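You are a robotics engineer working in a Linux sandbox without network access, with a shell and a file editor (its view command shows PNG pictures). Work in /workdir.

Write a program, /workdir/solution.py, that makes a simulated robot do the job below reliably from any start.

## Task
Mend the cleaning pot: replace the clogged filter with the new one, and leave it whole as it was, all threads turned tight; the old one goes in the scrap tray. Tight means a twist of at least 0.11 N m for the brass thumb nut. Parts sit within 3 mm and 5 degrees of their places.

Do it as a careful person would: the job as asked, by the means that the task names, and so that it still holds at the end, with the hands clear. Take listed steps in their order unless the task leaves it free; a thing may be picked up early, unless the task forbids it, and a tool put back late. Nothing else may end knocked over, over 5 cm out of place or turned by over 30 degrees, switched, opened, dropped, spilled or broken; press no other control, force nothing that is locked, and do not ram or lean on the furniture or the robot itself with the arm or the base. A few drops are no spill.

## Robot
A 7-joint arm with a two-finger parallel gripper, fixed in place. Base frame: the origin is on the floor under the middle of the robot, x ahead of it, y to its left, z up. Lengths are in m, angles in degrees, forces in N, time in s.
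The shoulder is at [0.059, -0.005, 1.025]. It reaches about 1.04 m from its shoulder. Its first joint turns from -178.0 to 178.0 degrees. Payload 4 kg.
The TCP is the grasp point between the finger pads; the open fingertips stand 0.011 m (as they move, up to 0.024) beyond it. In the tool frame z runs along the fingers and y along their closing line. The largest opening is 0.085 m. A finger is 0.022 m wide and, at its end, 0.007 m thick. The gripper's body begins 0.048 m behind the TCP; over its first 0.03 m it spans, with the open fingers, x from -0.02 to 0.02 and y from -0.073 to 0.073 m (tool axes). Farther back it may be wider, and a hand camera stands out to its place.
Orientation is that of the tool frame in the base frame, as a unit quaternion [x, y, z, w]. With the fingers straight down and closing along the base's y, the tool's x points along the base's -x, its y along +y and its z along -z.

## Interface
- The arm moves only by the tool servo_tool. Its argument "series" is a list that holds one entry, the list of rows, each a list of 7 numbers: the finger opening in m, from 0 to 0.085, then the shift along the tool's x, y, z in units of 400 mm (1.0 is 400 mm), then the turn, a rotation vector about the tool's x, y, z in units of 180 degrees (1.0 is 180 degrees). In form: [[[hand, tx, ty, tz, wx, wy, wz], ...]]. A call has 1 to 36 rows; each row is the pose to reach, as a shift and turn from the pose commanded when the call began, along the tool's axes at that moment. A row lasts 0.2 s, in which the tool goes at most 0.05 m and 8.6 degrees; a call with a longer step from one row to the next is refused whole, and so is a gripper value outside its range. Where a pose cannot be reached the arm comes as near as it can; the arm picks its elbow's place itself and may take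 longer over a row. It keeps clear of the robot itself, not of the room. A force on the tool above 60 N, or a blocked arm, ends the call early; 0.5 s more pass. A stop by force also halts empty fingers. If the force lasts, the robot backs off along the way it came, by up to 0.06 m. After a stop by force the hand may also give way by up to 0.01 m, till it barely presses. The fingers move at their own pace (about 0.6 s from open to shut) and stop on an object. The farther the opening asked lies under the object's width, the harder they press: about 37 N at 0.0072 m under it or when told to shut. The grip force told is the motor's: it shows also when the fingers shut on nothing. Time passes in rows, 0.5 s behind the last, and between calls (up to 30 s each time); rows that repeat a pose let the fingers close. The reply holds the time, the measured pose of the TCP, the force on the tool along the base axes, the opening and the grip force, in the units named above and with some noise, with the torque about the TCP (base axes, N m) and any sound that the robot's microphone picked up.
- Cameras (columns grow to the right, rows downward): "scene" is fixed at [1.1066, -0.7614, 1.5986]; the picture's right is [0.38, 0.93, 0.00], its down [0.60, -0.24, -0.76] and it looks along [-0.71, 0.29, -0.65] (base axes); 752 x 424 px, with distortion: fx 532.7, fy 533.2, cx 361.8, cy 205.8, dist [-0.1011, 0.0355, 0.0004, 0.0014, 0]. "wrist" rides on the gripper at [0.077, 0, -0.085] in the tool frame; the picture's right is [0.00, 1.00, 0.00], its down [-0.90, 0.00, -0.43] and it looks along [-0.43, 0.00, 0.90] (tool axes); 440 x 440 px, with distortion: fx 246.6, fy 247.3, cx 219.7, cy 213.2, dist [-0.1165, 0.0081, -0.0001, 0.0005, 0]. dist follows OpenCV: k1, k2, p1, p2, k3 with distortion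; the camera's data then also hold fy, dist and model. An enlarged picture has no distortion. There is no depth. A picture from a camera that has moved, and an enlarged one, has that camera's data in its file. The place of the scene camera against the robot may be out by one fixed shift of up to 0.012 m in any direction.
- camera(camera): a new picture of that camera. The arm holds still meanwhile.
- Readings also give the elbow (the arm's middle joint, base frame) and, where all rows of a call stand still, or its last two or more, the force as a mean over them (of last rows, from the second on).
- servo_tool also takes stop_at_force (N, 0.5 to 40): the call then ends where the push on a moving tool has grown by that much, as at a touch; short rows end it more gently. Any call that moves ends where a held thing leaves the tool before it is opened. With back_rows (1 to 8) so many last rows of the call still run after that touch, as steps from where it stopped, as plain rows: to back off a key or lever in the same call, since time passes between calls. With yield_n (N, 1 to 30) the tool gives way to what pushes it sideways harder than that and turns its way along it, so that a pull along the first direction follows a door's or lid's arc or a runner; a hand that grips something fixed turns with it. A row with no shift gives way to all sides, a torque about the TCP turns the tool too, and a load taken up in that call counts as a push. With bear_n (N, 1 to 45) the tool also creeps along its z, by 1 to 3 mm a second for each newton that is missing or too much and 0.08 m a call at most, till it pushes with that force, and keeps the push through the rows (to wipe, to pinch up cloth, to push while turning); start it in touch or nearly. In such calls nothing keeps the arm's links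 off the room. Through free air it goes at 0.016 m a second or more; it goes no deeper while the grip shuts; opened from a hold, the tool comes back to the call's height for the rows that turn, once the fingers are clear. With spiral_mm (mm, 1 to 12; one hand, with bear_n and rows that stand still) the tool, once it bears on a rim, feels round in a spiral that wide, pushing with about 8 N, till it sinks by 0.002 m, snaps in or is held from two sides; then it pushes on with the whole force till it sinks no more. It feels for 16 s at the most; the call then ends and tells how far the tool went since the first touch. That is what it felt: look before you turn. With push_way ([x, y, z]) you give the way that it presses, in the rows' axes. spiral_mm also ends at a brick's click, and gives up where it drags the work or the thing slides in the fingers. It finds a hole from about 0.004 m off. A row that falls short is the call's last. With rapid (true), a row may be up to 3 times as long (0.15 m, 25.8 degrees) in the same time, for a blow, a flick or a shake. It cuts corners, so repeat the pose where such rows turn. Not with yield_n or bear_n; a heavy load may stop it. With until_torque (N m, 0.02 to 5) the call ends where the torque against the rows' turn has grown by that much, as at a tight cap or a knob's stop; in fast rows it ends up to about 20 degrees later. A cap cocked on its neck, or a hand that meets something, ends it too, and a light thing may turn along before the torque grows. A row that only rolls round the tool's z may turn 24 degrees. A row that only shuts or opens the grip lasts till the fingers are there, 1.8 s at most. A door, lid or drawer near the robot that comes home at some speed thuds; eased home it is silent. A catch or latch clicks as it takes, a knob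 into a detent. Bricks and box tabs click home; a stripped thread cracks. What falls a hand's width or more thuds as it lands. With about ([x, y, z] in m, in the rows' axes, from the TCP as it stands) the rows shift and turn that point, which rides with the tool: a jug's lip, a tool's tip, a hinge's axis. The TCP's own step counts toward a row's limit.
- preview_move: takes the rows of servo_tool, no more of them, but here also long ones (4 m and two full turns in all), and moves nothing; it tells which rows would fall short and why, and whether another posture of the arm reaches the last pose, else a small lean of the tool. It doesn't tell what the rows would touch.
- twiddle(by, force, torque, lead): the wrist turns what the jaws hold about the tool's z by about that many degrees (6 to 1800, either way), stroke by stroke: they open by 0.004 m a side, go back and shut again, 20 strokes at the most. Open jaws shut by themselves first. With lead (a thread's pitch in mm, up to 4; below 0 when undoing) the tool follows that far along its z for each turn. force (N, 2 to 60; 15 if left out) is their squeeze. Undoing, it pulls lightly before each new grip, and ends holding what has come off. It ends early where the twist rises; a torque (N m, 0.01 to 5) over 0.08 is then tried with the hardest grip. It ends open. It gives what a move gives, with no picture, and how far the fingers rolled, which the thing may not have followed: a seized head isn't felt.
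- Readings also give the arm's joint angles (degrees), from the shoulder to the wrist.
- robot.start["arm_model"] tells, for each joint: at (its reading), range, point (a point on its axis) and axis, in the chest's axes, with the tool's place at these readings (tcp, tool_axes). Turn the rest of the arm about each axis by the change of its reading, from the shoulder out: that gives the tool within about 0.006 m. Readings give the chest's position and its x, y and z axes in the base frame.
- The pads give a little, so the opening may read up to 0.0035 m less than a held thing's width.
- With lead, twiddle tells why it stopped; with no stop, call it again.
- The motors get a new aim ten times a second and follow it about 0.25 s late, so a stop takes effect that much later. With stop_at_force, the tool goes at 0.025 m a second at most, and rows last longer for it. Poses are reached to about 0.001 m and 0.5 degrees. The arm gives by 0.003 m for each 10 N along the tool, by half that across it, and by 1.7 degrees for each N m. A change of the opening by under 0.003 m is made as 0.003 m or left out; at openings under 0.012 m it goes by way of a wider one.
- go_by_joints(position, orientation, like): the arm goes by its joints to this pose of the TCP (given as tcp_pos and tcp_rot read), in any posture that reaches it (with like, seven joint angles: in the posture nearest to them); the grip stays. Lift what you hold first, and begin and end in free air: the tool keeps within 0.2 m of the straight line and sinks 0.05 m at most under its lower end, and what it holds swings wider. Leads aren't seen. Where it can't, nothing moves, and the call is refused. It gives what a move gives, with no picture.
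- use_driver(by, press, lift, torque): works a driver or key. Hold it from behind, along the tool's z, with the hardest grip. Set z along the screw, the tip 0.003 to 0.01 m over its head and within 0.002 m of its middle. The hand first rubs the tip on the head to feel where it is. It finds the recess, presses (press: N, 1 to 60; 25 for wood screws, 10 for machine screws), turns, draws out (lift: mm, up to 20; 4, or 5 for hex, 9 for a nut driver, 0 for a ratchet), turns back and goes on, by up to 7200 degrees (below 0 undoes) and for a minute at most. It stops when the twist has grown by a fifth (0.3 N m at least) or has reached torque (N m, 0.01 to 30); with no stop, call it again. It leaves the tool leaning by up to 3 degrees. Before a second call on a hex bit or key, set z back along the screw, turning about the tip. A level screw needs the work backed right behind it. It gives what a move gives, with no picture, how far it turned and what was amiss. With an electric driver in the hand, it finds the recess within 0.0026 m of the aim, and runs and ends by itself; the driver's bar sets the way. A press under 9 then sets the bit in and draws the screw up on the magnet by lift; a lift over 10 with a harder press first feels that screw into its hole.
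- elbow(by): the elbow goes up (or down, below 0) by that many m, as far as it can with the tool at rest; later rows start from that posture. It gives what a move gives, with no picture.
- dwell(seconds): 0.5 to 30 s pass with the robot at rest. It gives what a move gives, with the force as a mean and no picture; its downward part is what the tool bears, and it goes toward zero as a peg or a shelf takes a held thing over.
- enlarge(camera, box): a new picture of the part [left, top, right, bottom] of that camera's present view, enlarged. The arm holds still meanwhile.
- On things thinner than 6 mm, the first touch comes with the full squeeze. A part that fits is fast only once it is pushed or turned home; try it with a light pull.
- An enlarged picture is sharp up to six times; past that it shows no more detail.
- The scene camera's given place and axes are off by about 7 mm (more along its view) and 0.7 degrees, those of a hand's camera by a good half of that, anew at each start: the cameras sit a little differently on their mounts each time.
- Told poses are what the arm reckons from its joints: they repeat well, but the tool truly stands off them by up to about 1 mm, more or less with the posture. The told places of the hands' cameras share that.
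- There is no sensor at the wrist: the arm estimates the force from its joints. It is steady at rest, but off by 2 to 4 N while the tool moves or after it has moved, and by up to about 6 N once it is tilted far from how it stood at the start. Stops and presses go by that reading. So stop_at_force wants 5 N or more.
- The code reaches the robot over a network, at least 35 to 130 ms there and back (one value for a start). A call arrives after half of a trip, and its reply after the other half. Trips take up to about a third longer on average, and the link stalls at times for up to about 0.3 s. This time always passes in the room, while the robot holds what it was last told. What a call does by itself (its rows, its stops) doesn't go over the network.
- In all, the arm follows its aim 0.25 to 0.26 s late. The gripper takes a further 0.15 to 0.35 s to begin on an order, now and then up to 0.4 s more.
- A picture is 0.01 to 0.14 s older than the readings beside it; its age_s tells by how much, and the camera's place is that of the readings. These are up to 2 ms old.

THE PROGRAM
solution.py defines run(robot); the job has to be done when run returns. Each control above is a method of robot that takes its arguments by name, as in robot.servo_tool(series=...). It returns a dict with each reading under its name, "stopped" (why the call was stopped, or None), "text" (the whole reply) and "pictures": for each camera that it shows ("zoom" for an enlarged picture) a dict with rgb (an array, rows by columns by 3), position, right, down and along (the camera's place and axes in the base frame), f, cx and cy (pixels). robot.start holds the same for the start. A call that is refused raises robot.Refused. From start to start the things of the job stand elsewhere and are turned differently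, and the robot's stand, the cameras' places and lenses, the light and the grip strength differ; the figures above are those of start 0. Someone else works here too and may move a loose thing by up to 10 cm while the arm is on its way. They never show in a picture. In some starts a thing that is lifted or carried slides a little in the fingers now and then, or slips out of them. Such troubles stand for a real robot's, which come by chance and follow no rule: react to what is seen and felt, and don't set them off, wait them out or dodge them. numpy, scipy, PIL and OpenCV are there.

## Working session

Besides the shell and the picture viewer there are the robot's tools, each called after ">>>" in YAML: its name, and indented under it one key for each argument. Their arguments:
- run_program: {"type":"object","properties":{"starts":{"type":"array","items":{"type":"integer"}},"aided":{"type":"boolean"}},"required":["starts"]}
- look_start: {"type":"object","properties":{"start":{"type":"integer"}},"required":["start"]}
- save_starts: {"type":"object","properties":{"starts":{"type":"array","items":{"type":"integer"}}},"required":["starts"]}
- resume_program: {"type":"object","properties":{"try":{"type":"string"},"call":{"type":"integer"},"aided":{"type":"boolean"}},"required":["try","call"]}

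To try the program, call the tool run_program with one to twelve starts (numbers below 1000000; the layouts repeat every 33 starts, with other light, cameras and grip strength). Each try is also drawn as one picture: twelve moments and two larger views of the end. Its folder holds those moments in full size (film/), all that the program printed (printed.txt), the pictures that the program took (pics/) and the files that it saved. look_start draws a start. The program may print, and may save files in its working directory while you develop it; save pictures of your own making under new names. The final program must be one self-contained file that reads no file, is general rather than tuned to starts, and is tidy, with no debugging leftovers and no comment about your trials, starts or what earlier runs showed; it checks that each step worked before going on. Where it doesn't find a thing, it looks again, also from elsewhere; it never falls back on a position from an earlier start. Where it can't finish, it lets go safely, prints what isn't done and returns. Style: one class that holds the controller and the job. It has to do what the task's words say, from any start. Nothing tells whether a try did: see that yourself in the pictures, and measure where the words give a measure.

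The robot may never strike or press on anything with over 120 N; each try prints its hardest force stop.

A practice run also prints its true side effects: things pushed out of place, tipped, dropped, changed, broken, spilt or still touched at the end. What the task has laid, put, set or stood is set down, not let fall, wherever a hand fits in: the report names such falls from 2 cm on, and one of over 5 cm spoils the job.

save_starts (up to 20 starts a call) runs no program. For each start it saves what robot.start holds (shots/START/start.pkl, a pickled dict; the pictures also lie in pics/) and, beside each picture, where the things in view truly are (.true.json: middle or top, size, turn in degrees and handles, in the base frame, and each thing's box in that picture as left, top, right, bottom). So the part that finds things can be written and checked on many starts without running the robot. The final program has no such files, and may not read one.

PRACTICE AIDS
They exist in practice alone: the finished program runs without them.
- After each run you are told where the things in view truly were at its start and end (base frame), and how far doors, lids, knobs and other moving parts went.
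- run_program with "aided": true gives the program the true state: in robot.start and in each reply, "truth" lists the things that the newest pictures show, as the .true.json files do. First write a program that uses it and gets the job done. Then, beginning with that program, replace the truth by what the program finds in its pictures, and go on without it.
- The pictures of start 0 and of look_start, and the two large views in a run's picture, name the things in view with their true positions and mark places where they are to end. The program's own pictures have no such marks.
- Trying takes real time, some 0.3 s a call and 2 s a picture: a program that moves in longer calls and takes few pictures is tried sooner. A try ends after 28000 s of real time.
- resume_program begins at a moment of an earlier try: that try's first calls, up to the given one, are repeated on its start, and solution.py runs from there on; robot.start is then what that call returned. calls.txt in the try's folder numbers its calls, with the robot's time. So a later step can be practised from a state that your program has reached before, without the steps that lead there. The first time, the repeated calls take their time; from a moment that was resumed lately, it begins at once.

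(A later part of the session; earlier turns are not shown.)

```bash
cd /workdir && sed -n 820,1200p solution.py
```

```text
        elif bare.any():
            values = np.clip((values - np.median(values[bare])) / 5, 0, 1)
        values = values * clear * covered
        score = self.blur(values, 0.0, 0.014) - self.blur(values, 0.026, 0.04)
        score *= np.clip(2 * self.blur(bare, 0.026, 0.05), 0, 1) * self.in_range(cells)
        score *= 1 - np.linalg.norm(cells - near[:2], axis=-1)
        return [self.on_table(cells[index]) for index in self.peaks(score, 0.1, 3, 0.03)]

    # ------------------------------------------------------------------ exact places from close pictures

    @staticmethod
    def stack(parts):
        """The edges of the pot's lid, and of the guard and nut if they are among the parts on it."""
        return (LID, *(edge._replace(low=edge.low + part.seat, high=edge.high + part.seat)
                       for part in (GUARD, NUT) if part in parts for edge in part.face))

    def recognise(self, picture, part, spot, reach):
        """How the part lies within reach of the spot, or None if it isn't there."""
        if picture is None:
            return None
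        seen = self.best_pose(picture, part, spot, reach)
        if seen.quality > 0.3:
            seen = self.best_pose(picture, part, self.surface(self.middle(part, seen), spot), 0.01)
        if seen.quality < 0.52 or (part in (NEW, OLD) and self.filter_kind(seen) is not part):
            return None
        if seen.axis[2] > 0.99 and part is not OLD:
            return self.fit(picture, part.face, seen.base, reach=0.003)
        return seen

    def best_pose(self, picture, part, spot, reach):
        """The best match among the ways to rest there: upright, upside down, lying or leaning on something."""
        fits = []
        for tilt, count, tried in ((0, 1, 1), (180, 1, 1), (90, 24, 6), (30, 16, 2), (55, 12, 2)):
            leaning = tilt % 90 > 0
            axes = Rotation.from_euler('yz', [(tilt, 360 * k / count) for k in range(count)], degrees=True).apply(UP)
            guesses = [(*self.sweep(picture, part.outline, self.resting_base(part, spot, axis), axis, reach), axis)
                       for axis in axes]
            for _, base, axis in sorted(guesses, key=lambda guess: -guess[0])[:tried]:
                seen = self.fit(picture, part.outline, base, axis, 0.003, 0.004 * leaning, (15 * leaning,) * 2 + (10,))
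                fits.append((seen.evidence - 20 * leaning, seen))
        return max(fits, key=lambda fit: fit[0])[1]

    def filter_kind(self, seen):
        """Which filter the sighted one is, by the colour of its wall and top against the table's; else None."""
        first = np.cross(seen.axis, [0.6, 0.48, 0.64])
        out = Rotation.from_rotvec(np.outer(np.arange(0, 360, 10), seen.axis), degrees=True).apply(
            first / np.linalg.norm(first))
        rings = [(1.0, share, out) for share in (0.35, 0.55, 0.7, 0.9)] + [(0.6, 1.0, seen.axis + 0 * out)]
        points = np.vstack([wide * NEW.radius * out + high * NEW.height * seen.axis for wide, high, _ in rings])
        facing = np.vstack([normals for _, _, normals in rings]) @ (self.camera_pose(seen.picture)[0] - seen.base)
        pixels = self.project(seen.picture, seen.base + points[facing > 0.6 * facing.max()])
        rgb = seen.picture['rgb']
        red, green, blue = np.median(self.sample(rgb, pixels[None])[0], 0) / np.percentile(rgb, 75, axis=(0, 1))
        warmth = (red - blue) / (red + blue + 0.1)
        if not -0.1 < warmth < 0.3:
            return None
        return NEW if warmth < 0.08 and (red + green + blue) / 3 > 0.4 else OLD

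    @staticmethod
    def middle(part, seen):
        return seen.base + seen.axis * part.height / 2

    def contour(self, picture, shape, base, axis):
        """Tones, points (from the base) and outward picture normals of the shape's visible edges."""
        view = self.camera_pose(picture)[0] - base
        rise = view @ axis
        distance = np.linalg.norm(view - rise * axis)
        ahead = (view - rise * axis) / distance
        aside = np.cross(axis, ahead)
        circle = np.radians(np.arange(-177.5, 180, 5.0))
        rows = []
        for tone, radius, low, high, side in shape:
            graze = np.arccos(min(radius / distance, 1.0))
            near = np.abs(circle) < graze
            if low == high and radius < shape[0].radius - 0.001 and abs(rise - high) < 0.2 * distance:
                continue
            if low == high:
                arcs = [(circle[{'near': np.abs(circle) < np.pi / 2, 'far': ~near, 'all': near | True}[side]], high)]
            else:
                arcs = [(circle[near != (rise > high)], high), (circle[near != (rise < low)], low)]
                flank = np.arange(low + 0.001, high, 0.0015) if distance > 2 * radius else []
                rows += [(tone, radius, angle, height, height, 1) for angle in (-graze, graze) for height in flank]
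            rows += [(tone, radius, angle, height, (low + high) / 2, 0) for angles, height in arcs for angle in angles]
        tones, radii, angles, heights, middles, straight = map(np.array, zip(*rows))
        out = np.outer(np.cos(angles), ahead) + np.outer(np.sin(angles), aside)
        along = np.where(straight[:, None], axis, np.cross(axis, out))
        points = radii[:, None] * out + np.outer(heights, axis)
        sight = (view - points) / np.linalg.norm(view - points, axis=1, keepdims=True)
        probes = points[:, None] + sight[:, None] * np.arange(0.001, 0.04, 0.0015)[:, None]
        level = probes @ axis
        off_axis = np.linalg.norm(probes - level[..., None] * axis, axis=-1)
        visible = np.ones(len(points), bool)
        for edge in shape:
            visible &= ~((off_axis < edge.radius - 0.0005) & (level > edge.low + 0.0005)
                         & (level < edge.high - 0.0005)).any(1)
        pixels = self.project(picture, base + points)
        normals = (self.project(picture, base + points + 1e-4 * along) - pixels)[:, ::-1] * [1, -1]
        normals /= np.linalg.norm(normals, axis=1, keepdims=True) + 1e-12
        outward = np.sum(normals * (pixels - self.project(picture, base + np.outer(middles, axis))), 1)
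        return tones[visible], points[visible], (normals * np.sign(outward)[:, None])[visible]

    def steps(self, picture, tones, pixels, across):
        """How far each point's tone falls from pixels - across to pixels + across."""
        fall = np.zeros(pixels.shape[:2])
        for name in set(tones):
            rows, image = tones == name, self.tone(picture, name)
            step = (self.sample(image, pixels[rows] - across[rows, None])
                    - self.sample(image, pixels[rows] + across[rows, None]))
            fall[rows] = np.abs(step) if name == 'any' else step
        return fall

    def sweep(self, picture, shape, base, axis, reach, lift=0.0):
        """The best match of the shape within reach of base, as (score, base)."""
        tones, points, normals = self.contour(picture, shape, base, axis)
        cell = max(0.0008, reach / 18)
        level = self.grid([0, 0], reach, cell).reshape(-1, 2) @ np.eye(2, 3)
        rises = np.arange(-lift, lift, cell) if lift > 2 * reach else [0.0]
        shifts = np.vstack([level + rise * UP for rise in rises])
        pixels = self.project(picture, base + points[:, None] + shifts)
        across = normals * max(1.0, 0.7 * cell * self.scale(picture, base + points.mean(0)))
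        fall = self.steps(picture, tones, pixels, across)
        skew = np.abs(self.steps(picture, tones, pixels, across[:, ::-1] * [1, -1]))
        score = np.mean(fall / (np.abs(fall) + 2 * skew + 1), axis=0)
        return score.max(), base + shifts[score.argmax()]

    def fit(self, picture, shape, guess, axis=UP, reach=0.012, lift=0.0, sway=(0, 0, 0)):
        """Lay the shape on the picture's edges; reach, lift (m) and sway (degrees) say how unsure the guess is."""
        if picture is None:
            raise RuntimeError('the place to be looked at is out of view')
        base = self.sweep(picture, shape, guess, axis, reach, lift)[1]
        spread = np.array([reach, reach, lift, *np.radians(sway)])
        total = np.r_[base - guess, 0, 0, 0] / np.maximum(spread, 1e-9)
        for window in (0.002, 0.002, 0.0015, 0.001, 0.0008, 0.0006, 0.0006):
            tones, points, normals = self.contour(picture, shape, base, axis)
            scale = self.scale(picture, base + points.mean(0))
            pixels = self.project(picture, base + points)
            offsets = np.linspace(-1.5, 1.5, 41) * window * scale
            fall = self.steps(picture, tones, pixels[:, None] + normals[:, None] * offsets[:, None], normals * 1.5)
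            crest = (fall[:, 1:-1] >= fall[:, :-2]) & (fall[:, 1:-1] > fall[:, 2:])
            rank = crest * np.sqrt(np.maximum(fall[:, 1:-1], 0)) * np.exp(-(offsets[1:-1] / window / scale) ** 2)
            best = rank.argmax(1) + 1
            found = (rank.max(1) > 0) & (fall[np.arange(len(best)), best] > 0.7)
            miss = offsets[best] / scale
            weight = found / (1 + (2.5 * miss / window) ** 2) / 0.0005 ** 2
            moves = [unit + 0 * points for unit in np.eye(3)] + [np.cross(unit, points) for unit in np.eye(3)]
            slope = np.column_stack([np.sum((self.project(picture, base + points + 1e-4 * move) - pixels) * normals, 1)
                                     for move in moves]) / (1e-4 * scale) * spread
            change = np.linalg.solve(slope.T * weight @ slope + np.eye(6), slope.T @ (weight * miss) - total)
            total += change
            base = base + (change * spread)[:3]
            axis = Rotation.from_rotvec((change * spread)[3:]).apply(axis)
        edges = pixels + normals * offsets[best, None]
        skew = np.abs(self.steps(picture, tones, edges[:, None], normals[:, ::-1] * [1.5, -1.5]))[:, 0]
        good = found & (np.abs(miss) < 0.0005) & ((tones != 'any') | (fall[np.arange(len(best)), best] > 2 * skew))
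        return Sighting(base, axis, good.mean(), np.sum(good - 0.45), picture, points[good], edges[good], normals[good])

    def learn_mount(self, views):
        """Find the hand camera's mount error and the pot's place from views of the unmoved pot."""
        def misfit(values):
            base = self.on_table(values[6:])
            misses = [np.sum((self.project(seen.picture, base + seen.points, values[:6]) - seen.pixels)
                             * seen.normals, 1) / self.scale(seen.picture, base + 0.11 * UP) for seen in views]
            return np.concatenate([np.concatenate(misses) / 0.001, values[:3] / 0.005, values[3:6] / 0.006])

        result = least_squares(misfit, np.r_[self.mount, self.pot[:2]], x_scale=0.001)
        if np.sqrt(np.mean(result.fun ** 2)) > 0.4:
            raise RuntimeError('the views of the pot do not agree')
        self.mount, self.pot = result.x[:6], self.on_table(result.x[6:])

    # ------------------------------------------------------------------ cameras

    def snap(self, camera):
        return dict(self.robot.camera(camera=camera)['pictures'][camera], camera=camera)

    def look(self, point, half, camera='wrist'):
        """An enlarged picture of what lies within half of the point, or None if that is out of view."""
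        lens = self.lenses[camera]
        if camera == 'wrist':
            self.note(self.robot.dwell(seconds=0.5))
            lens = dict(lens, **{key: self.axes @ value for key, value in self.eye.items()})
            lens['position'] = lens['position'] + self.position
        middle, size = self.project(lens, point), np.array(lens['rgb'].shape[1::-1])
        if np.any(middle < 0) or np.any(middle > size):
            return None
        span = np.minimum(2 * half * self.scale(lens, point) * size / size[1], size)
        corner = np.clip(middle - span / 2, 0, size - span)
        box = [int(value) for value in (*corner, *(corner + span))]
        return dict(self.robot.enlarge(camera=camera, box=box)['pictures']['zoom'], camera=camera)

    def camera_pose(self, picture, mount=None):
        """The camera's place and axes, with the learnt error of the hand camera's mount taken out."""
        axes = np.column_stack([picture['right'], picture['down'], picture['along']])
        if picture['camera'] == 'scene':
            return np.array(picture['position']), axes
        mount = self.mount if mount is None else mount
        return picture['position'] + axes @ mount[:3], axes @ Rotation.from_rotvec(mount[3:]).as_matrix()

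    def project(self, picture, points, mount=None):
        eye, axes = self.camera_pose(picture, mount)
        rays = (points - eye) @ axes
        x, y = np.moveaxis(rays[..., :2] / np.maximum(rays[..., 2:], 1e-3), -1, 0)
        if 'dist' in picture:
            k1, k2, p1, p2, _ = picture['dist']
            r2 = np.minimum(x * x + y * y, 3.0)
            gain = 1 + k1 * r2 + k2 * r2 * r2
            x, y = (x * gain + 2 * p1 * x * y + p2 * (r2 + 2 * x * x),
                    y * gain + p1 * (r2 + 2 * y * y) + 2 * p2 * x * y)
        return np.stack([x * picture['f'] + picture['cx'], y * picture.get('fy', picture['f']) + picture['cy']], -1)

    def scale(self, picture, point):
        """Pixels to the metre at that point."""
        eye, axes = self.camera_pose(picture)
        return picture['f'] / ((point - eye) @ axes[:, 2])

    @staticmethod
    def tone(picture, name):
        """The picture as one channel in which a clear edge of that tone is a step of about 1."""
        if name not in picture:
            red, green, blue = cv2.split(cv2.GaussianBlur(picture['rgb'].astype(np.float32), (0, 0), 0.8))
            if name in ('brass', 'brown'):
                values = np.clip((red - blue) / (red + blue + 20), 0, 0.6)
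            elif name == 'blue':
                values = np.clip((blue - red) / (red + blue + 20), 0, 0.5)
            else:
                values = -np.log((red + green + blue) / 3 + 20)
            picture[name] = values / CLEAR_STEP[name]
        return picture[name]

    @staticmethod
    def sample(image, pixels):
        pixels = pixels.astype(np.float32)
        return cv2.remap(image, pixels[..., 0], pixels[..., 1], cv2.INTER_LINEAR, borderMode=cv2.BORDER_REPLICATE)

    # ------------------------------------------------------------------ the arm

    @property
    def position(self):
        return np.array(self.state['tcp_pos'])

    @property
    def axes(self):
        return Rotation.from_quat(self.state['tcp_rot']).as_matrix()

    def heading(self, position):
        return np.degrees(np.arctan2(position[1] - self.shoulder[1], position[0] - self.shoulder[0]))

    def frame(self, position, turn=0.0, pitch=0.0):
        """Tool axes with the fingers down; at turn 0 the hand camera is on the side away from the shoulder."""
        turned = Rotation.from_euler('yz', [-pitch, self.heading(position) + turn], degrees=True)
        return turned.as_matrix() * [1, -1, -1]

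    def attitude(self, position, axes):
        """The turn of these tool axes and the rotation vector of their lean, in degrees."""
        hinge = np.cross(-UP, axes[:, 2])
        lean = hinge / (np.linalg.norm(hinge) + 1e-12) * np.degrees(np.arccos(np.clip(-axes[2, 2], -1, 1)))
        side = Rotation.from_rotvec(-lean, degrees=True).apply(axes[:, 0])
        return (np.degrees(np.arctan2(side[1], side[0])) - self.heading(position) + 180) % 360 - 180, lean

    def reaches(self, position, axes):
        return np.linalg.norm(position - HAND_LENGTH * axes[..., 2] - self.shoulder, axis=-1) <= STRETCH

    def leaned_into_reach(self, position, axes):
        """The axes, with the fingers leaned outward as far as the arm needs to get there."""
        if self.reaches(position, axes):
            return axes
        hinge = self.frame(position)[:, 1]
        leaned = Rotation.from_rotvec(np.outer(np.arange(0, 90, 0.25), hinge), degrees=True).as_matrix() @ axes
        if not self.reaches(position, leaned).any():
            raise RuntimeError('a place is out of reach')
        return leaned[self.reaches(position, leaned).argmax()]

    def note(self, reply):
        """Keep the readings, and notice when the held part has gone."""
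        self.state = reply
        if self.held and ('left the tool' in (reply['stopped'] or '') or reply['opening'] < 0.008):
            part, self.held = self.held.part, None
            self.places[part] = self.on_table(self.position)
            self.state = self.robot.dwell(seconds=3)
            raise RuntimeError(f'the {part.name} slipped out of the fingers')

    def send(self, rows, **options):
        self.note(self.robot.servo_tool(series=[[[self.opening, *map(float, row)] for row in rows]], **options))

    def set_fingers(self, opening):
        if abs(opening - self.opening) > 0.003 or opening == 0:
            self.opening = opening
            self.send([[0.0] * 6] * 2)

    def move(self, position, axes=None, step=0.035, force=None, opening=None):
        """Go in a straight line, step at most in a row. With force, stop at a touch and tell whether it came."""
        start = self.position
        turn, lean = self.attitude(start, self.axes)
        end_turn, end_lean = self.attitude(position, self.axes if axes is None else axes)
        wrist = self.state['joint angles'][6]
        turn = wrist + (turn - wrist + 180) % 360 - 180
        if axes is None:
            end_turn = turn + (end_turn - turn + 180) % 360 - 180

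        def pose(share):
            point = start + share * (position - start)
            tilted = Rotation.from_rotvec(lean + share * (end_lean - lean), degrees=True).as_matrix()
            return point, self.leaned_into_reach(point, tilted @ self.frame(point, turn + share * (end_turn - turn)))

        shares = np.linspace(0, 1, 25)
        rotations = Rotation.from_matrix([pose(share)[1] for share in shares])
        turns = np.degrees((rotations[:-1].inv() * rotations[1:]).magnitude())
        effort = np.r_[0, np.cumsum(np.maximum(turns / 7.5, np.linalg.norm(position - start) / 24 / step) + 1e-6)]
        marks = np.linspace(0, effort[-1], int(np.ceil(effort[-1])) + 1)[1:]
        poses = [pose(share) for share in np.interp(marks, effort, shares)]
        self.opening = self.opening if opening is None else opening
        origin, basis = start, self.axes
        for first in range(0, len(poses), 22):
            batch = poses[first:first + 22]
            self.send([[*(point - origin) @ basis / 0.4, *Rotation.from_matrix(basis.T @ frame).as_rotvec() / np.pi]
                       for point, frame in batch], **({'stop_at_force': force} if force else {}))
            if force and 'force' in (self.state['stopped'] or ''):
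                return True
            origin, basis = batch[-1]
            if self.state['stopped'] or np.linalg.norm(self.position - origin) > 0.012:
                raise RuntimeError(f'the arm stopped short: {self.state["stopped"] or "out of reach"}')
        return False

    def settle(self, position, axes):
        """Nudge the tool until it reads as near to the position as the arm can hold it."""
        for attempt in range(7):
            error = position - self.position
            if np.linalg.norm(error[:2]) < (0.0004 if attempt < 3 else 0.0007) and abs(error[2]) < 0.001:
                return
            self.move(self.position + error * (1.0 if np.linalg.norm(error) > 0.002 else 0.7), axes, step=0.01)

    def rise(self):
        if self.position[2] < self.table + CRUISE - 0.01:
            self.move(np.array([*self.position[:2], self.table + CRUISE]))

    def travel(self, position, axes, opening=None):
        """Go to over the position, high enough to clear the pot."""
        above = np.array([*position[:2], max(position[2], self.table + CRUISE)])
        self.rise()
        self.move(above, axes, step=0.025 if self.held else 0.04, opening=opening)

    def approach(self, position, axes, opening=None):
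        """Come straight down on the position, feeling the last part of the way."""
        self.travel(position, axes, opening)
        if self.position[2] > position[2] + 0.05:
            self.move(position + 0.04 * UP, axes, step=0.025)
        if self.move(position, axes, step=0.005, force=9) and self.move(position, axes, step=0.002, force=7):
            if self.position[2] > position[2] + 0.003:
                raise RuntimeError('the hand met something on its way down')


def run(robot):
    PotMender(robot).mend()
```

>>> run_program:
  starts: [111,112,113,114,115,116,117,118,119,120,121,122]

```text
start 111: the program ran to its end; ended at 671 s after 258 calls; force stops 0; side effects: none; picture: runs/056_start111/film.png
truly, at the start (base frame, m): cleaning pot middle [0.164, -0.42, 0.803], turned 119.0 degrees; new filter middle [0.335, -0.557, 0.753], turned -98.0 degrees; blue filter guard middle [0.163, -0.417, 0.843], turned 119.0 degrees; brass thumb nut middle [0.163, -0.417, 0.866], turned 119.0 degrees; scrap tray top [0.021, -0.493, 0.744], turned 178.0 degrees; scrap tray middle [0.021, -0.493, 0.749], turned 178.0 degrees
truly, at the end (base frame, m): cleaning pot middle [0.165, -0.42, 0.803], turned 129.0 degrees; new filter middle [0.163, -0.417, 0.841], turned -110.0 degrees; blue filter guard middle [0.163, -0.417, 0.843], turned 117.0 degrees; brass thumb nut middle [0.163, -0.417, 0.866], turned 97.0 degrees; clogged filter middle [0.012, -0.498, 0.757], turned 111.0 degrees; scrap tray top [0.021, -0.493, 0.744], turned 178.0 degrees; scrap tray middle [0.021, -0.493, 0.749], turned 178.0 degrees
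The pot is mended and the clogged filter lies in the scrap tray.

start 112: the program ran to its end; ended at 786 s after 329 calls; force stops 0; side effects: none; picture: runs/056_start112/film.png
truly, at the start (base frame, m): cleaning pot middle [0.288, -0.536, 0.803], turned 168.0 degrees; new filter middle [0.382, -0.539, 0.753], turned -89.0 degrees; blue filter guard middle [0.285, -0.536, 0.843], turned 168.0 degrees; brass thumb nut middle [0.285, -0.536, 0.866], turned 168.0 degrees; clogged filter middle [0.285, -0.536, 0.841], turned 168.0 degrees; scrap tray top [0.068, -0.503, 0.744], turned 178.0 degrees
truly, at the end (base frame, m): cleaning pot middle [0.288, -0.536, 0.803], turned 170.0 degrees; new filter middle [0.285, -0.536, 0.841], turned -158.0 degrees; blue filter guard middle [0.285, -0.536, 0.843], turned 171.0 degrees; brass thumb nut middle [0.285, -0.536, 0.866], turned 105.0 degrees; clogged filter middle [0.07, -0.507, 0.757], turned 149.0 degrees; scrap tray top [0.068, -0.503, 0.744], turned 178.0 degrees; scrap tray middle [0.068, -0.503, 0.749], turned 178.0 degrees
Setback (screw the thumb nut tight): the thumb nut slipped out of the fingers
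The pot is mended and the clogged filter lies in the scrap tray.

start 113: the program ran to its end; ended at 688 s after 279 calls; force stops 0; side effects: none; picture: runs/056_start113/film.png
truly, at the start (base frame, m): cleaning pot middle [0.299, -0.556, 0.803], turned -175.0 degrees; new filter middle [0.417, -0.568, 0.753], turned -59.0 degrees; blue filter guard middle [0.295, -0.556, 0.843], turned -175.0 degrees; brass thumb nut middle [0.295, -0.556, 0.866], turned -175.0 degrees; clogged filter middle [0.295, -0.556, 0.841], turned -175.0 degrees; scrap tray top [0.146, -0.551, 0.744], turned -149.0 degrees; scrap tray middle [0.146, -0.551, 0.749], turned -149.0 degrees
truly, at the end (base frame, m): cleaning pot middle [0.299, -0.555, 0.803], turned -176.0 degrees; new filter middle [0.296, -0.556, 0.841], turned -84.0 degrees; blue filter guard middle [0.296, -0.556, 0.843], turned 174.0 degrees; brass thumb nut middle [0.296, -0.556, 0.866], turned 167.0 degrees; clogged filter middle [0.152, -0.553, 0.757], turned 171.0 degrees; scrap tray top [0.146, -0.551, 0.744], turned -149.0 degrees; scrap tray middle [0.146, -0.551, 0.749], turned -149.0 degrees
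Setback (fit the guard): the guard is no longer where it was
The pot is mended and the clogged filter lies in the scrap tray.

start 114: the program ran to its end; ended at 683 s after 262 calls; force stops 0; side effects: none; picture: runs/056_start114/film.png
truly, at the start (base frame, m): cleaning pot middle [0.395, -0.494, 0.803], turned -109.0 degrees; new filter middle [0.385, -0.636, 0.753], turned -87.0 degrees; blue filter guard middle [0.394, -0.498, 0.843], turned -109.0 degrees; brass thumb nut middle [0.394, -0.498, 0.866], turned -109.0 degrees; scrap tray top [0.085, -0.597, 0.744], turned -179.0 degrees
truly, at the end (base frame, m): cleaning pot middle [0.396, -0.495, 0.803], turned -99.0 degrees; new filter middle [0.395, -0.498, 0.841], turned -79.0 degrees; blue filter guard middle [0.395, -0.498, 0.843], turned -99.0 degrees; brass thumb nut middle [0.395, -0.498, 0.866], turned -121.0 degrees; clogged filter middle [0.079, -0.593, 0.757], turned -130.0 degrees; scrap tray top [0.085, -0.597, 0.744], turned -179.0 degrees; scrap tray middle [0.085, -0.597, 0.749], turned -179.0 degrees
The pot is mended and the clogged filter lies in the scrap tray.

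start 115: the program ran to its end; ended at 664 s after 261 calls; force stops 0; side effects: none; picture: runs/056_start115/film.png
truly, at the start (base frame, m): cleaning pot middle [0.2, -0.495, 0.803], turned 172.0 degrees; new filter middle [0.378, -0.57, 0.753], turned -76.0 degrees; blue filter guard middle [0.197, -0.494, 0.843], turned 172.0 degrees; brass thumb nut middle [0.197, -0.494, 0.866], turned 172.0 degrees; clogged filter middle [0.197, -0.494, 0.841], turned 172.0 degrees; scrap tray top [0.069, -0.582, 0.744], turned 175.0 degrees; scrap tray middle [0.069, -0.582, 0.749], turned 175.0 degrees
truly, at the end (base frame, m): cleaning pot middle [0.2, -0.495, 0.803], turned 172.0 degrees; new filter middle [0.197, -0.494, 0.841], turned -90.0 degrees; blue filter guard middle [0.197, -0.494, 0.843], turned 173.0 degrees; brass thumb nut middle [0.197, -0.494, 0.866], turned -23.0 degrees; clogged filter middle [0.062, -0.577, 0.757], turned 154.0 degrees; scrap tray top [0.069, -0.582, 0.744], turned 175.0 degrees; scrap tray middle [0.069, -0.582, 0.749], turned 175.0 degrees
The pot is mended and the clogged filter lies in the scrap tray.

start 116: the program ran to its end; ended at 690 s after 276 calls; force stops 0; side effects: none; picture: runs/056_start116/film.png
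truly, at the start (base frame, m): cleaning pot middle [0.312, -0.546, 0.803], turned 163.0 degrees; new filter middle [0.378, -0.646, 0.753], turned -101.0 degrees; blue filter guard middle [0.309, -0.545, 0.843], turned 163.0 degrees; brass thumb nut middle [0.309, -0.545, 0.866], turned 163.0 degrees; clogged filter middle [0.309, -0.545, 0.841], turned 163.0 degrees; scrap tray top [0.072, -0.656, 0.744], turned -155.0 degrees
truly, at the end (base frame, m): cleaning pot middle [0.312, -0.546, 0.803], turned 162.0 degrees; new filter middle [0.309, -0.545, 0.841], turned -103.0 degrees; blue filter guard middle [0.308, -0.545, 0.843], turned 168.0 degrees; brass thumb nut middle [0.309, -0.545, 0.866], turned 138.0 degrees; clogged filter middle [0.073, -0.65, 0.757], turned 137.0 degrees; scrap tray top [0.072, -0.656, 0.744], turned -155.0 degrees; scrap tray middle [0.072, -0.656, 0.749], turned -155.0 degrees
Setback (fit the guard): the guard is no longer where it was
The pot is mended and the clogged filter lies in the scrap tray.

start 117: the program ran to its end; ended at 729 s after 281 calls; force stops 0; side effects: none; picture: runs/056_start117/film.png
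truly, at the start (base frame, m): cleaning pot middle [0.195, -0.684, 0.803], turned 166.0 degrees; new filter middle [0.375, -0.62, 0.753], turned -79.0 degrees; blue filter guard middle [0.192, -0.683, 0.843], turned 166.0 degrees; brass thumb nut middle [0.192, -0.683, 0.866], turned 166.0 degrees; clogged filter middle [0.192, -0.683, 0.841], turned 166.0 degrees; scrap tray top [0.065, -0.638, 0.744], turned 180.0 degrees
truly, at the end (base frame, m): cleaning pot middle [0.197, -0.682, 0.803], turned 163.0 degrees; new filter middle [0.194, -0.681, 0.841], turned -97.0 degrees; blue filter guard middle [0.194, -0.681, 0.843], turned 163.0 degrees; brass thumb nut middle [0.194, -0.681, 0.866], turned 136.0 degrees; clogged filter middle [0.058, -0.633, 0.757], turned 168.0 degrees; scrap tray top [0.065, -0.638, 0.744], turned 180.0 degrees; scrap tray middle [0.065, -0.638, 0.749], turned 180.0 degrees
The pot is mended and the clogged filter lies in the scrap tray.

start 118: the program ran to its end; ended at 647 s after 257 calls; force stops 0; side effects: none; picture: runs/056_start118/film.png
truly, at the start (base frame, m): cleaning pot middle [0.246, -0.547, 0.803], turned -173.0 degrees; new filter middle [0.44, -0.553, 0.753], turned -97.0 degrees; blue filter guard middle [0.242, -0.547, 0.843], turned -173.0 degrees; brass thumb nut middle [0.242, -0.547, 0.866], turned -173.0 degrees; scrap tray top [0.111, -0.525, 0.744], turned -179.0 degrees; scrap tray middle [0.111, -0.525, 0.749], turned -179.0 degrees
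truly, at the end (base frame, m): cleaning pot middle [0.245, -0.547, 0.803], turned -173.0 degrees; new filter middle [0.242, -0.548, 0.841], turned -112.0 degrees; blue filter guard middle [0.241, -0.547, 0.843], turned -175.0 degrees; brass thumb nut middle [0.242, -0.547, 0.866], turned -18.0 degrees; clogged filter middle [0.102, -0.522, 0.757], turned 172.0 degrees; scrap tray top [0.111, -0.525, 0.744], turned -179.0 degrees; scrap tray middle [0.111, -0.525, 0.749], turned -179.0 degrees
The pot is mended and the clogged filter lies in the scrap tray.

start 119: the program ran to its end; ended at 716 s after 280 calls; force stops 0; side effects: none; picture: runs/056_start119/film.png
truly, at the start (base frame, m): cleaning pot middle [0.408, -0.58, 0.803], turned -173.0 degrees; new filter middle [0.375, -0.69, 0.753], turned -85.0 degrees; blue filter guard middle [0.405, -0.58, 0.843], turned -173.0 degrees; brass thumb nut middle [0.405, -0.58, 0.866], turned -173.0 degrees; scrap tray top [0.085, -0.655, 0.744], turned 177.0 degrees
truly, at the end (base frame, m): cleaning pot middle [0.408, -0.58, 0.803], turned -174.0 degrees; new filter middle [0.404, -0.581, 0.841], turned -78.0 degrees; blue filter guard middle [0.404, -0.581, 0.843], turned -174.0 degrees; brass thumb nut middle [0.404, -0.581, 0.866], turned 174.0 degrees; clogged filter middle [0.078, -0.651, 0.757], turned 163.0 degrees; scrap tray top [0.085, -0.655, 0.744], turned 177.0 degrees; scrap tray middle [0.085, -0.655, 0.749], turned 177.0 degrees
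The pot is mended and the clogged filter lies in the scrap tray.

start 120: the program ran to its end; ended at 670 s after 253 calls; force stops 0; side effects: none; picture: runs/056_start120/film.png
truly, at the start (base frame, m): cleaning pot middle [0.355, -0.514, 0.803], turned 175.0 degrees; new filter middle [0.533, -0.596, 0.753], turned -84.0 degrees; blue filter guard middle [0.352, -0.513, 0.843], turned 175.0 degrees; brass thumb nut middle [0.352, -0.513, 0.866], turned 175.0 degrees; scrap tray top [0.217, -0.568, 0.744], turned -179.0 degrees; scrap tray middle [0.217, -0.568, 0.749], turned -179.0 degrees
truly, at the end (base frame, m): cleaning pot middle [0.356, -0.514, 0.803], turned 175.0 degrees; new filter middle [0.353, -0.513, 0.841], turned -95.0 degrees; blue filter guard middle [0.353, -0.513, 0.843], turned 175.0 degrees; brass thumb nut middle [0.352, -0.513, 0.866], turned 142.0 degrees; clogged filter middle [0.211, -0.563, 0.757], turned 161.0 degrees; scrap tray top [0.217, -0.568, 0.744], turned -179.0 degrees; scrap tray middle [0.217, -0.568, 0.749], turned -179.0 degrees
The pot is mended and the clogged filter lies in the scrap tray.

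start 121: the program ran to its end; ended at 697 s after 263 calls; force stops 0; side effects: none; picture: runs/056_start121/film.png
truly, at the start (base frame, m): cleaning pot middle [0.295, -0.63, 0.803], turned -145.0 degrees; new filter middle [0.441, -0.637, 0.753], turned -98.0 degrees; blue filter guard middle [0.292, -0.632, 0.843], turned -145.0 degrees; brass thumb nut middle [0.292, -0.632, 0.866], turned -145.0 degrees; clogged filter middle [0.292, -0.632, 0.841], turned -145.0 degrees; scrap tray top [0.114, -0.591, 0.744], turned -176.0 degrees; scrap tray middle [0.114, -0.591, 0.749], turned -176.0 degrees
truly, at the end (base frame, m): cleaning pot middle [0.292, -0.631, 0.803], turned -136.0 degrees; new filter middle [0.29, -0.633, 0.841], turned -107.0 degrees; blue filter guard middle [0.29, -0.633, 0.843], turned -138.0 degrees; brass thumb nut middle [0.29, -0.633, 0.866], turned 44.0 degrees; clogged filter middle [0.118, -0.596, 0.757], turned -153.0 degrees; scrap tray top [0.114, -0.591, 0.744], turned -176.0 degrees; scrap tray middle [0.114, -0.591, 0.749], turned -176.0 degrees
The pot is mended and the clogged filter lies in the scrap tray.

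start 122: the program ran to its end; ended at 700 s after 274 calls; force stops 0; side effects: none; picture: runs/056_start122/film.png
truly, at the start (base frame, m): cleaning pot middle [0.318, -0.591, 0.803], turned 143.0 degrees; new filter middle [0.465, -0.651, 0.753], turned -64.0 degrees; blue filter guard middle [0.315, -0.589, 0.843], turned 143.0 degrees; brass thumb nut middle [0.315, -0.589, 0.866], turned 143.0 degrees; scrap tray top [0.168, -0.591, 0.744], turned 177.0 degrees
truly, at the end (base frame, m): cleaning pot middle [0.319, -0.591, 0.803], turned 143.0 degrees; new filter middle [0.316, -0.59, 0.841], turned -72.0 degrees; blue filter guard middle [0.316, -0.59, 0.843], turned 142.0 degrees; brass thumb nut middle [0.316, -0.589, 0.866], turned -43.0 degrees; clogged filter middle [0.16, -0.585, 0.757], turned 132.0 degrees; scrap tray top [0.168, -0.591, 0.744], turned 177.0 degrees; scrap tray middle [0.168, -0.591, 0.749], turned 177.0 degrees
The pot is mended and the clogged filter lies in the scrap tray.
```

View /workdir/runs/056_start112/film.png

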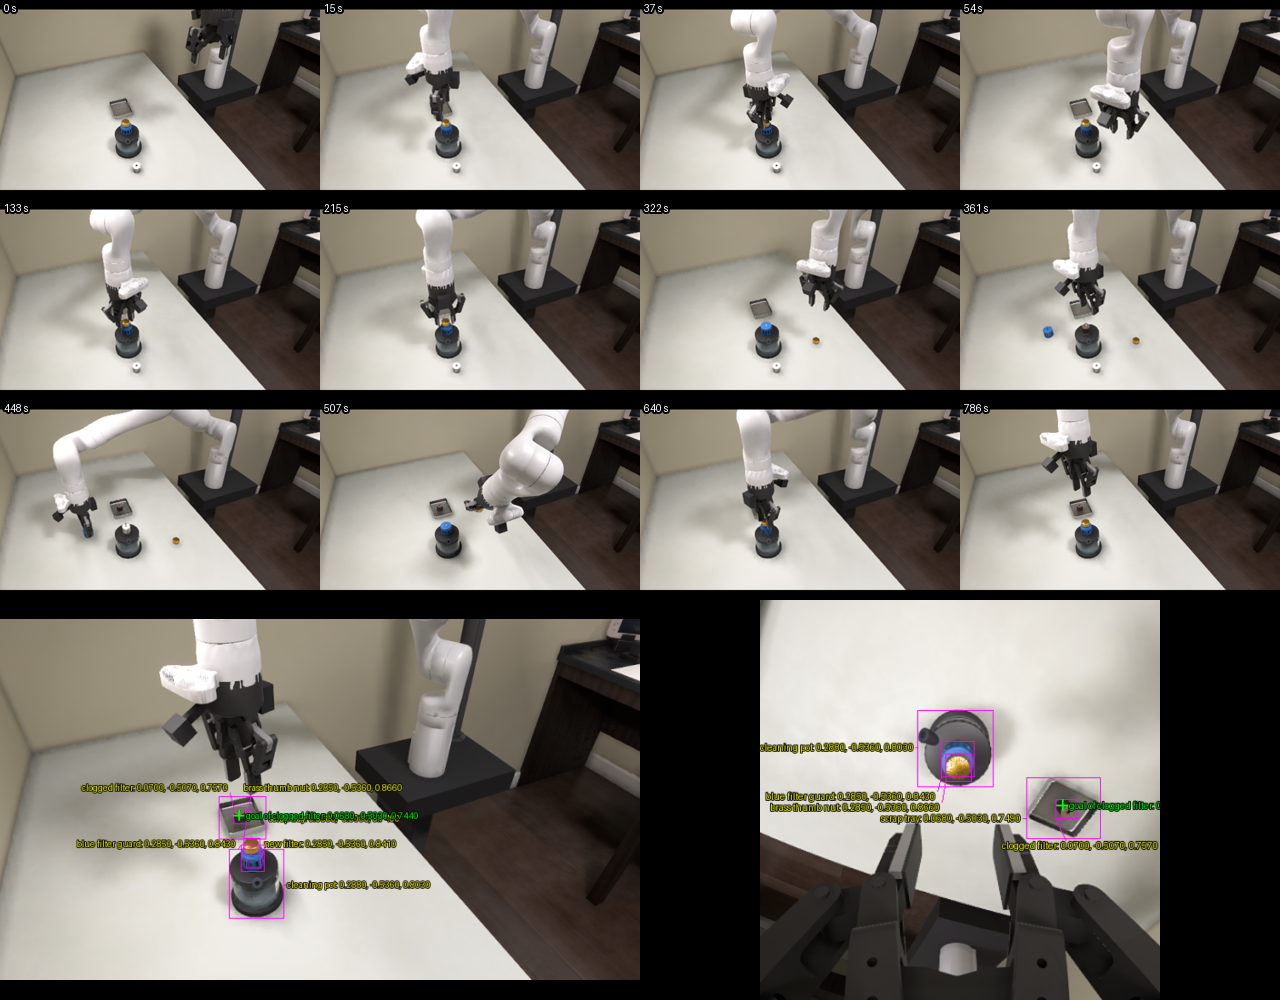

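```bash
cd /workdir && ls runs/056_start112 && tail -n 110 runs/056_start112/calls.txt | cut -c1-200
```

```text
calls.txt
film
film.png
pics
printed.txt
solution.py
220 481.5 s servo_tool
221 482.3 s servo_tool
222 483.6 s servo_tool
223 485.4 s servo_tool
224 489.0 s dwell
225 489.7 s servo_tool
226 490.8 s dwell
227 490.9 s enlarge
228 491.7 s camera
229 491.9 s enlarge
230 493.2 s enlarge
231 495.5 s servo_tool
232 496.6 s dwell
233 496.6 s enlarge
234 500.4 s servo_tool
235 502.1 s servo_tool
236 504.3 s servo_tool
237 505.7 s servo_tool
238 507.3 s servo_tool
239 507.3 s camera
240 510.6 s servo_tool
241 510.6 s camera
242 511.4 s servo_tool
243 513.1 s servo_tool
244 515.5 s servo_tool
245 518.4 s servo_tool
246 519.8 s servo_tool
247 520.9 s servo_tool
248 522.7 s servo_tool
249 526.2 s servo_tool
250 527.3 s dwell
251 527.3 s enlarge
252 531.7 s servo_tool
253 533.5 s servo_tool
254 535.9 s servo_tool
255 537.2 s servo_tool
256 538.8 s servo_tool
257 538.8 s camera
258 543.3 s servo_tool
259 543.3 s camera
260 544.1 s servo_tool
261 545.7 s servo_tool
262 548.0 s servo_tool
263 550.4 s servo_tool
264 551.8 s servo_tool
265 553.0 s servo_tool
266 554.5 s servo_tool
267 557.3 s servo_tool
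268 558.4 s dwell
269 558.4 s enlarge
270 560.6 s servo_tool
271 563.1 s servo_tool
272 565.5 s servo_tool
273 566.5 s dwell
274 566.6 s enlarge
275 567.4 s servo_tool
276 568.8 s servo_tool
277 571.1 s servo_tool
278 573.6 s servo_tool
279 574.3 s servo_tool
280 575.4 s dwell
281 575.5 s enlarge
282 576.7 s servo_tool
283 577.4 s servo_tool
284 579.3 s servo_tool
285 580.4 s dwell
286 580.5 s enlarge
287 585.5 s twiddle
288 586.5 s dwell
289 586.6 s enlarge
290 587.8 s servo_tool
291 588.9 s dwell
292 588.9 s enlarge
293 589.7 s servo_tool
294 590.5 s servo_tool
295 640.0 s twiddle
296 641.1 s dwell
297 641.1 s enlarge
298 646.1 s servo_tool
299 647.4 s servo_tool
300 648.5 s dwell
301 648.5 s enlarge
302 649.4 s servo_tool
303 650.1 s servo_tool
304 650.9 s servo_tool
305 700.1 s twiddle
306 701.2 s dwell
307 701.2 s enlarge
308 706.4 s servo_tool
309 707.5 s servo_tool
310 708.6 s dwell
311 708.7 s enlarge
312 709.5 s servo_tool
313 766.3 s twiddle
314 767.3 s dwell
315 767.6 s enlarge
316 771.0 s servo_tool
317 772.0 s dwell
318 772.1 s enlarge
319 772.9 s servo_tool
320 774.4 s servo_tool
321 775.2 s servo_tool
322 776.3 s dwell
323 776.3 s enlarge
324 777.9 s servo_tool
325 778.7 s servo_tool
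326 781.7 s servo_tool
327 783.4 s servo_tool
328 784.4 s servo_tool
329 785.8 s servo_tool
```

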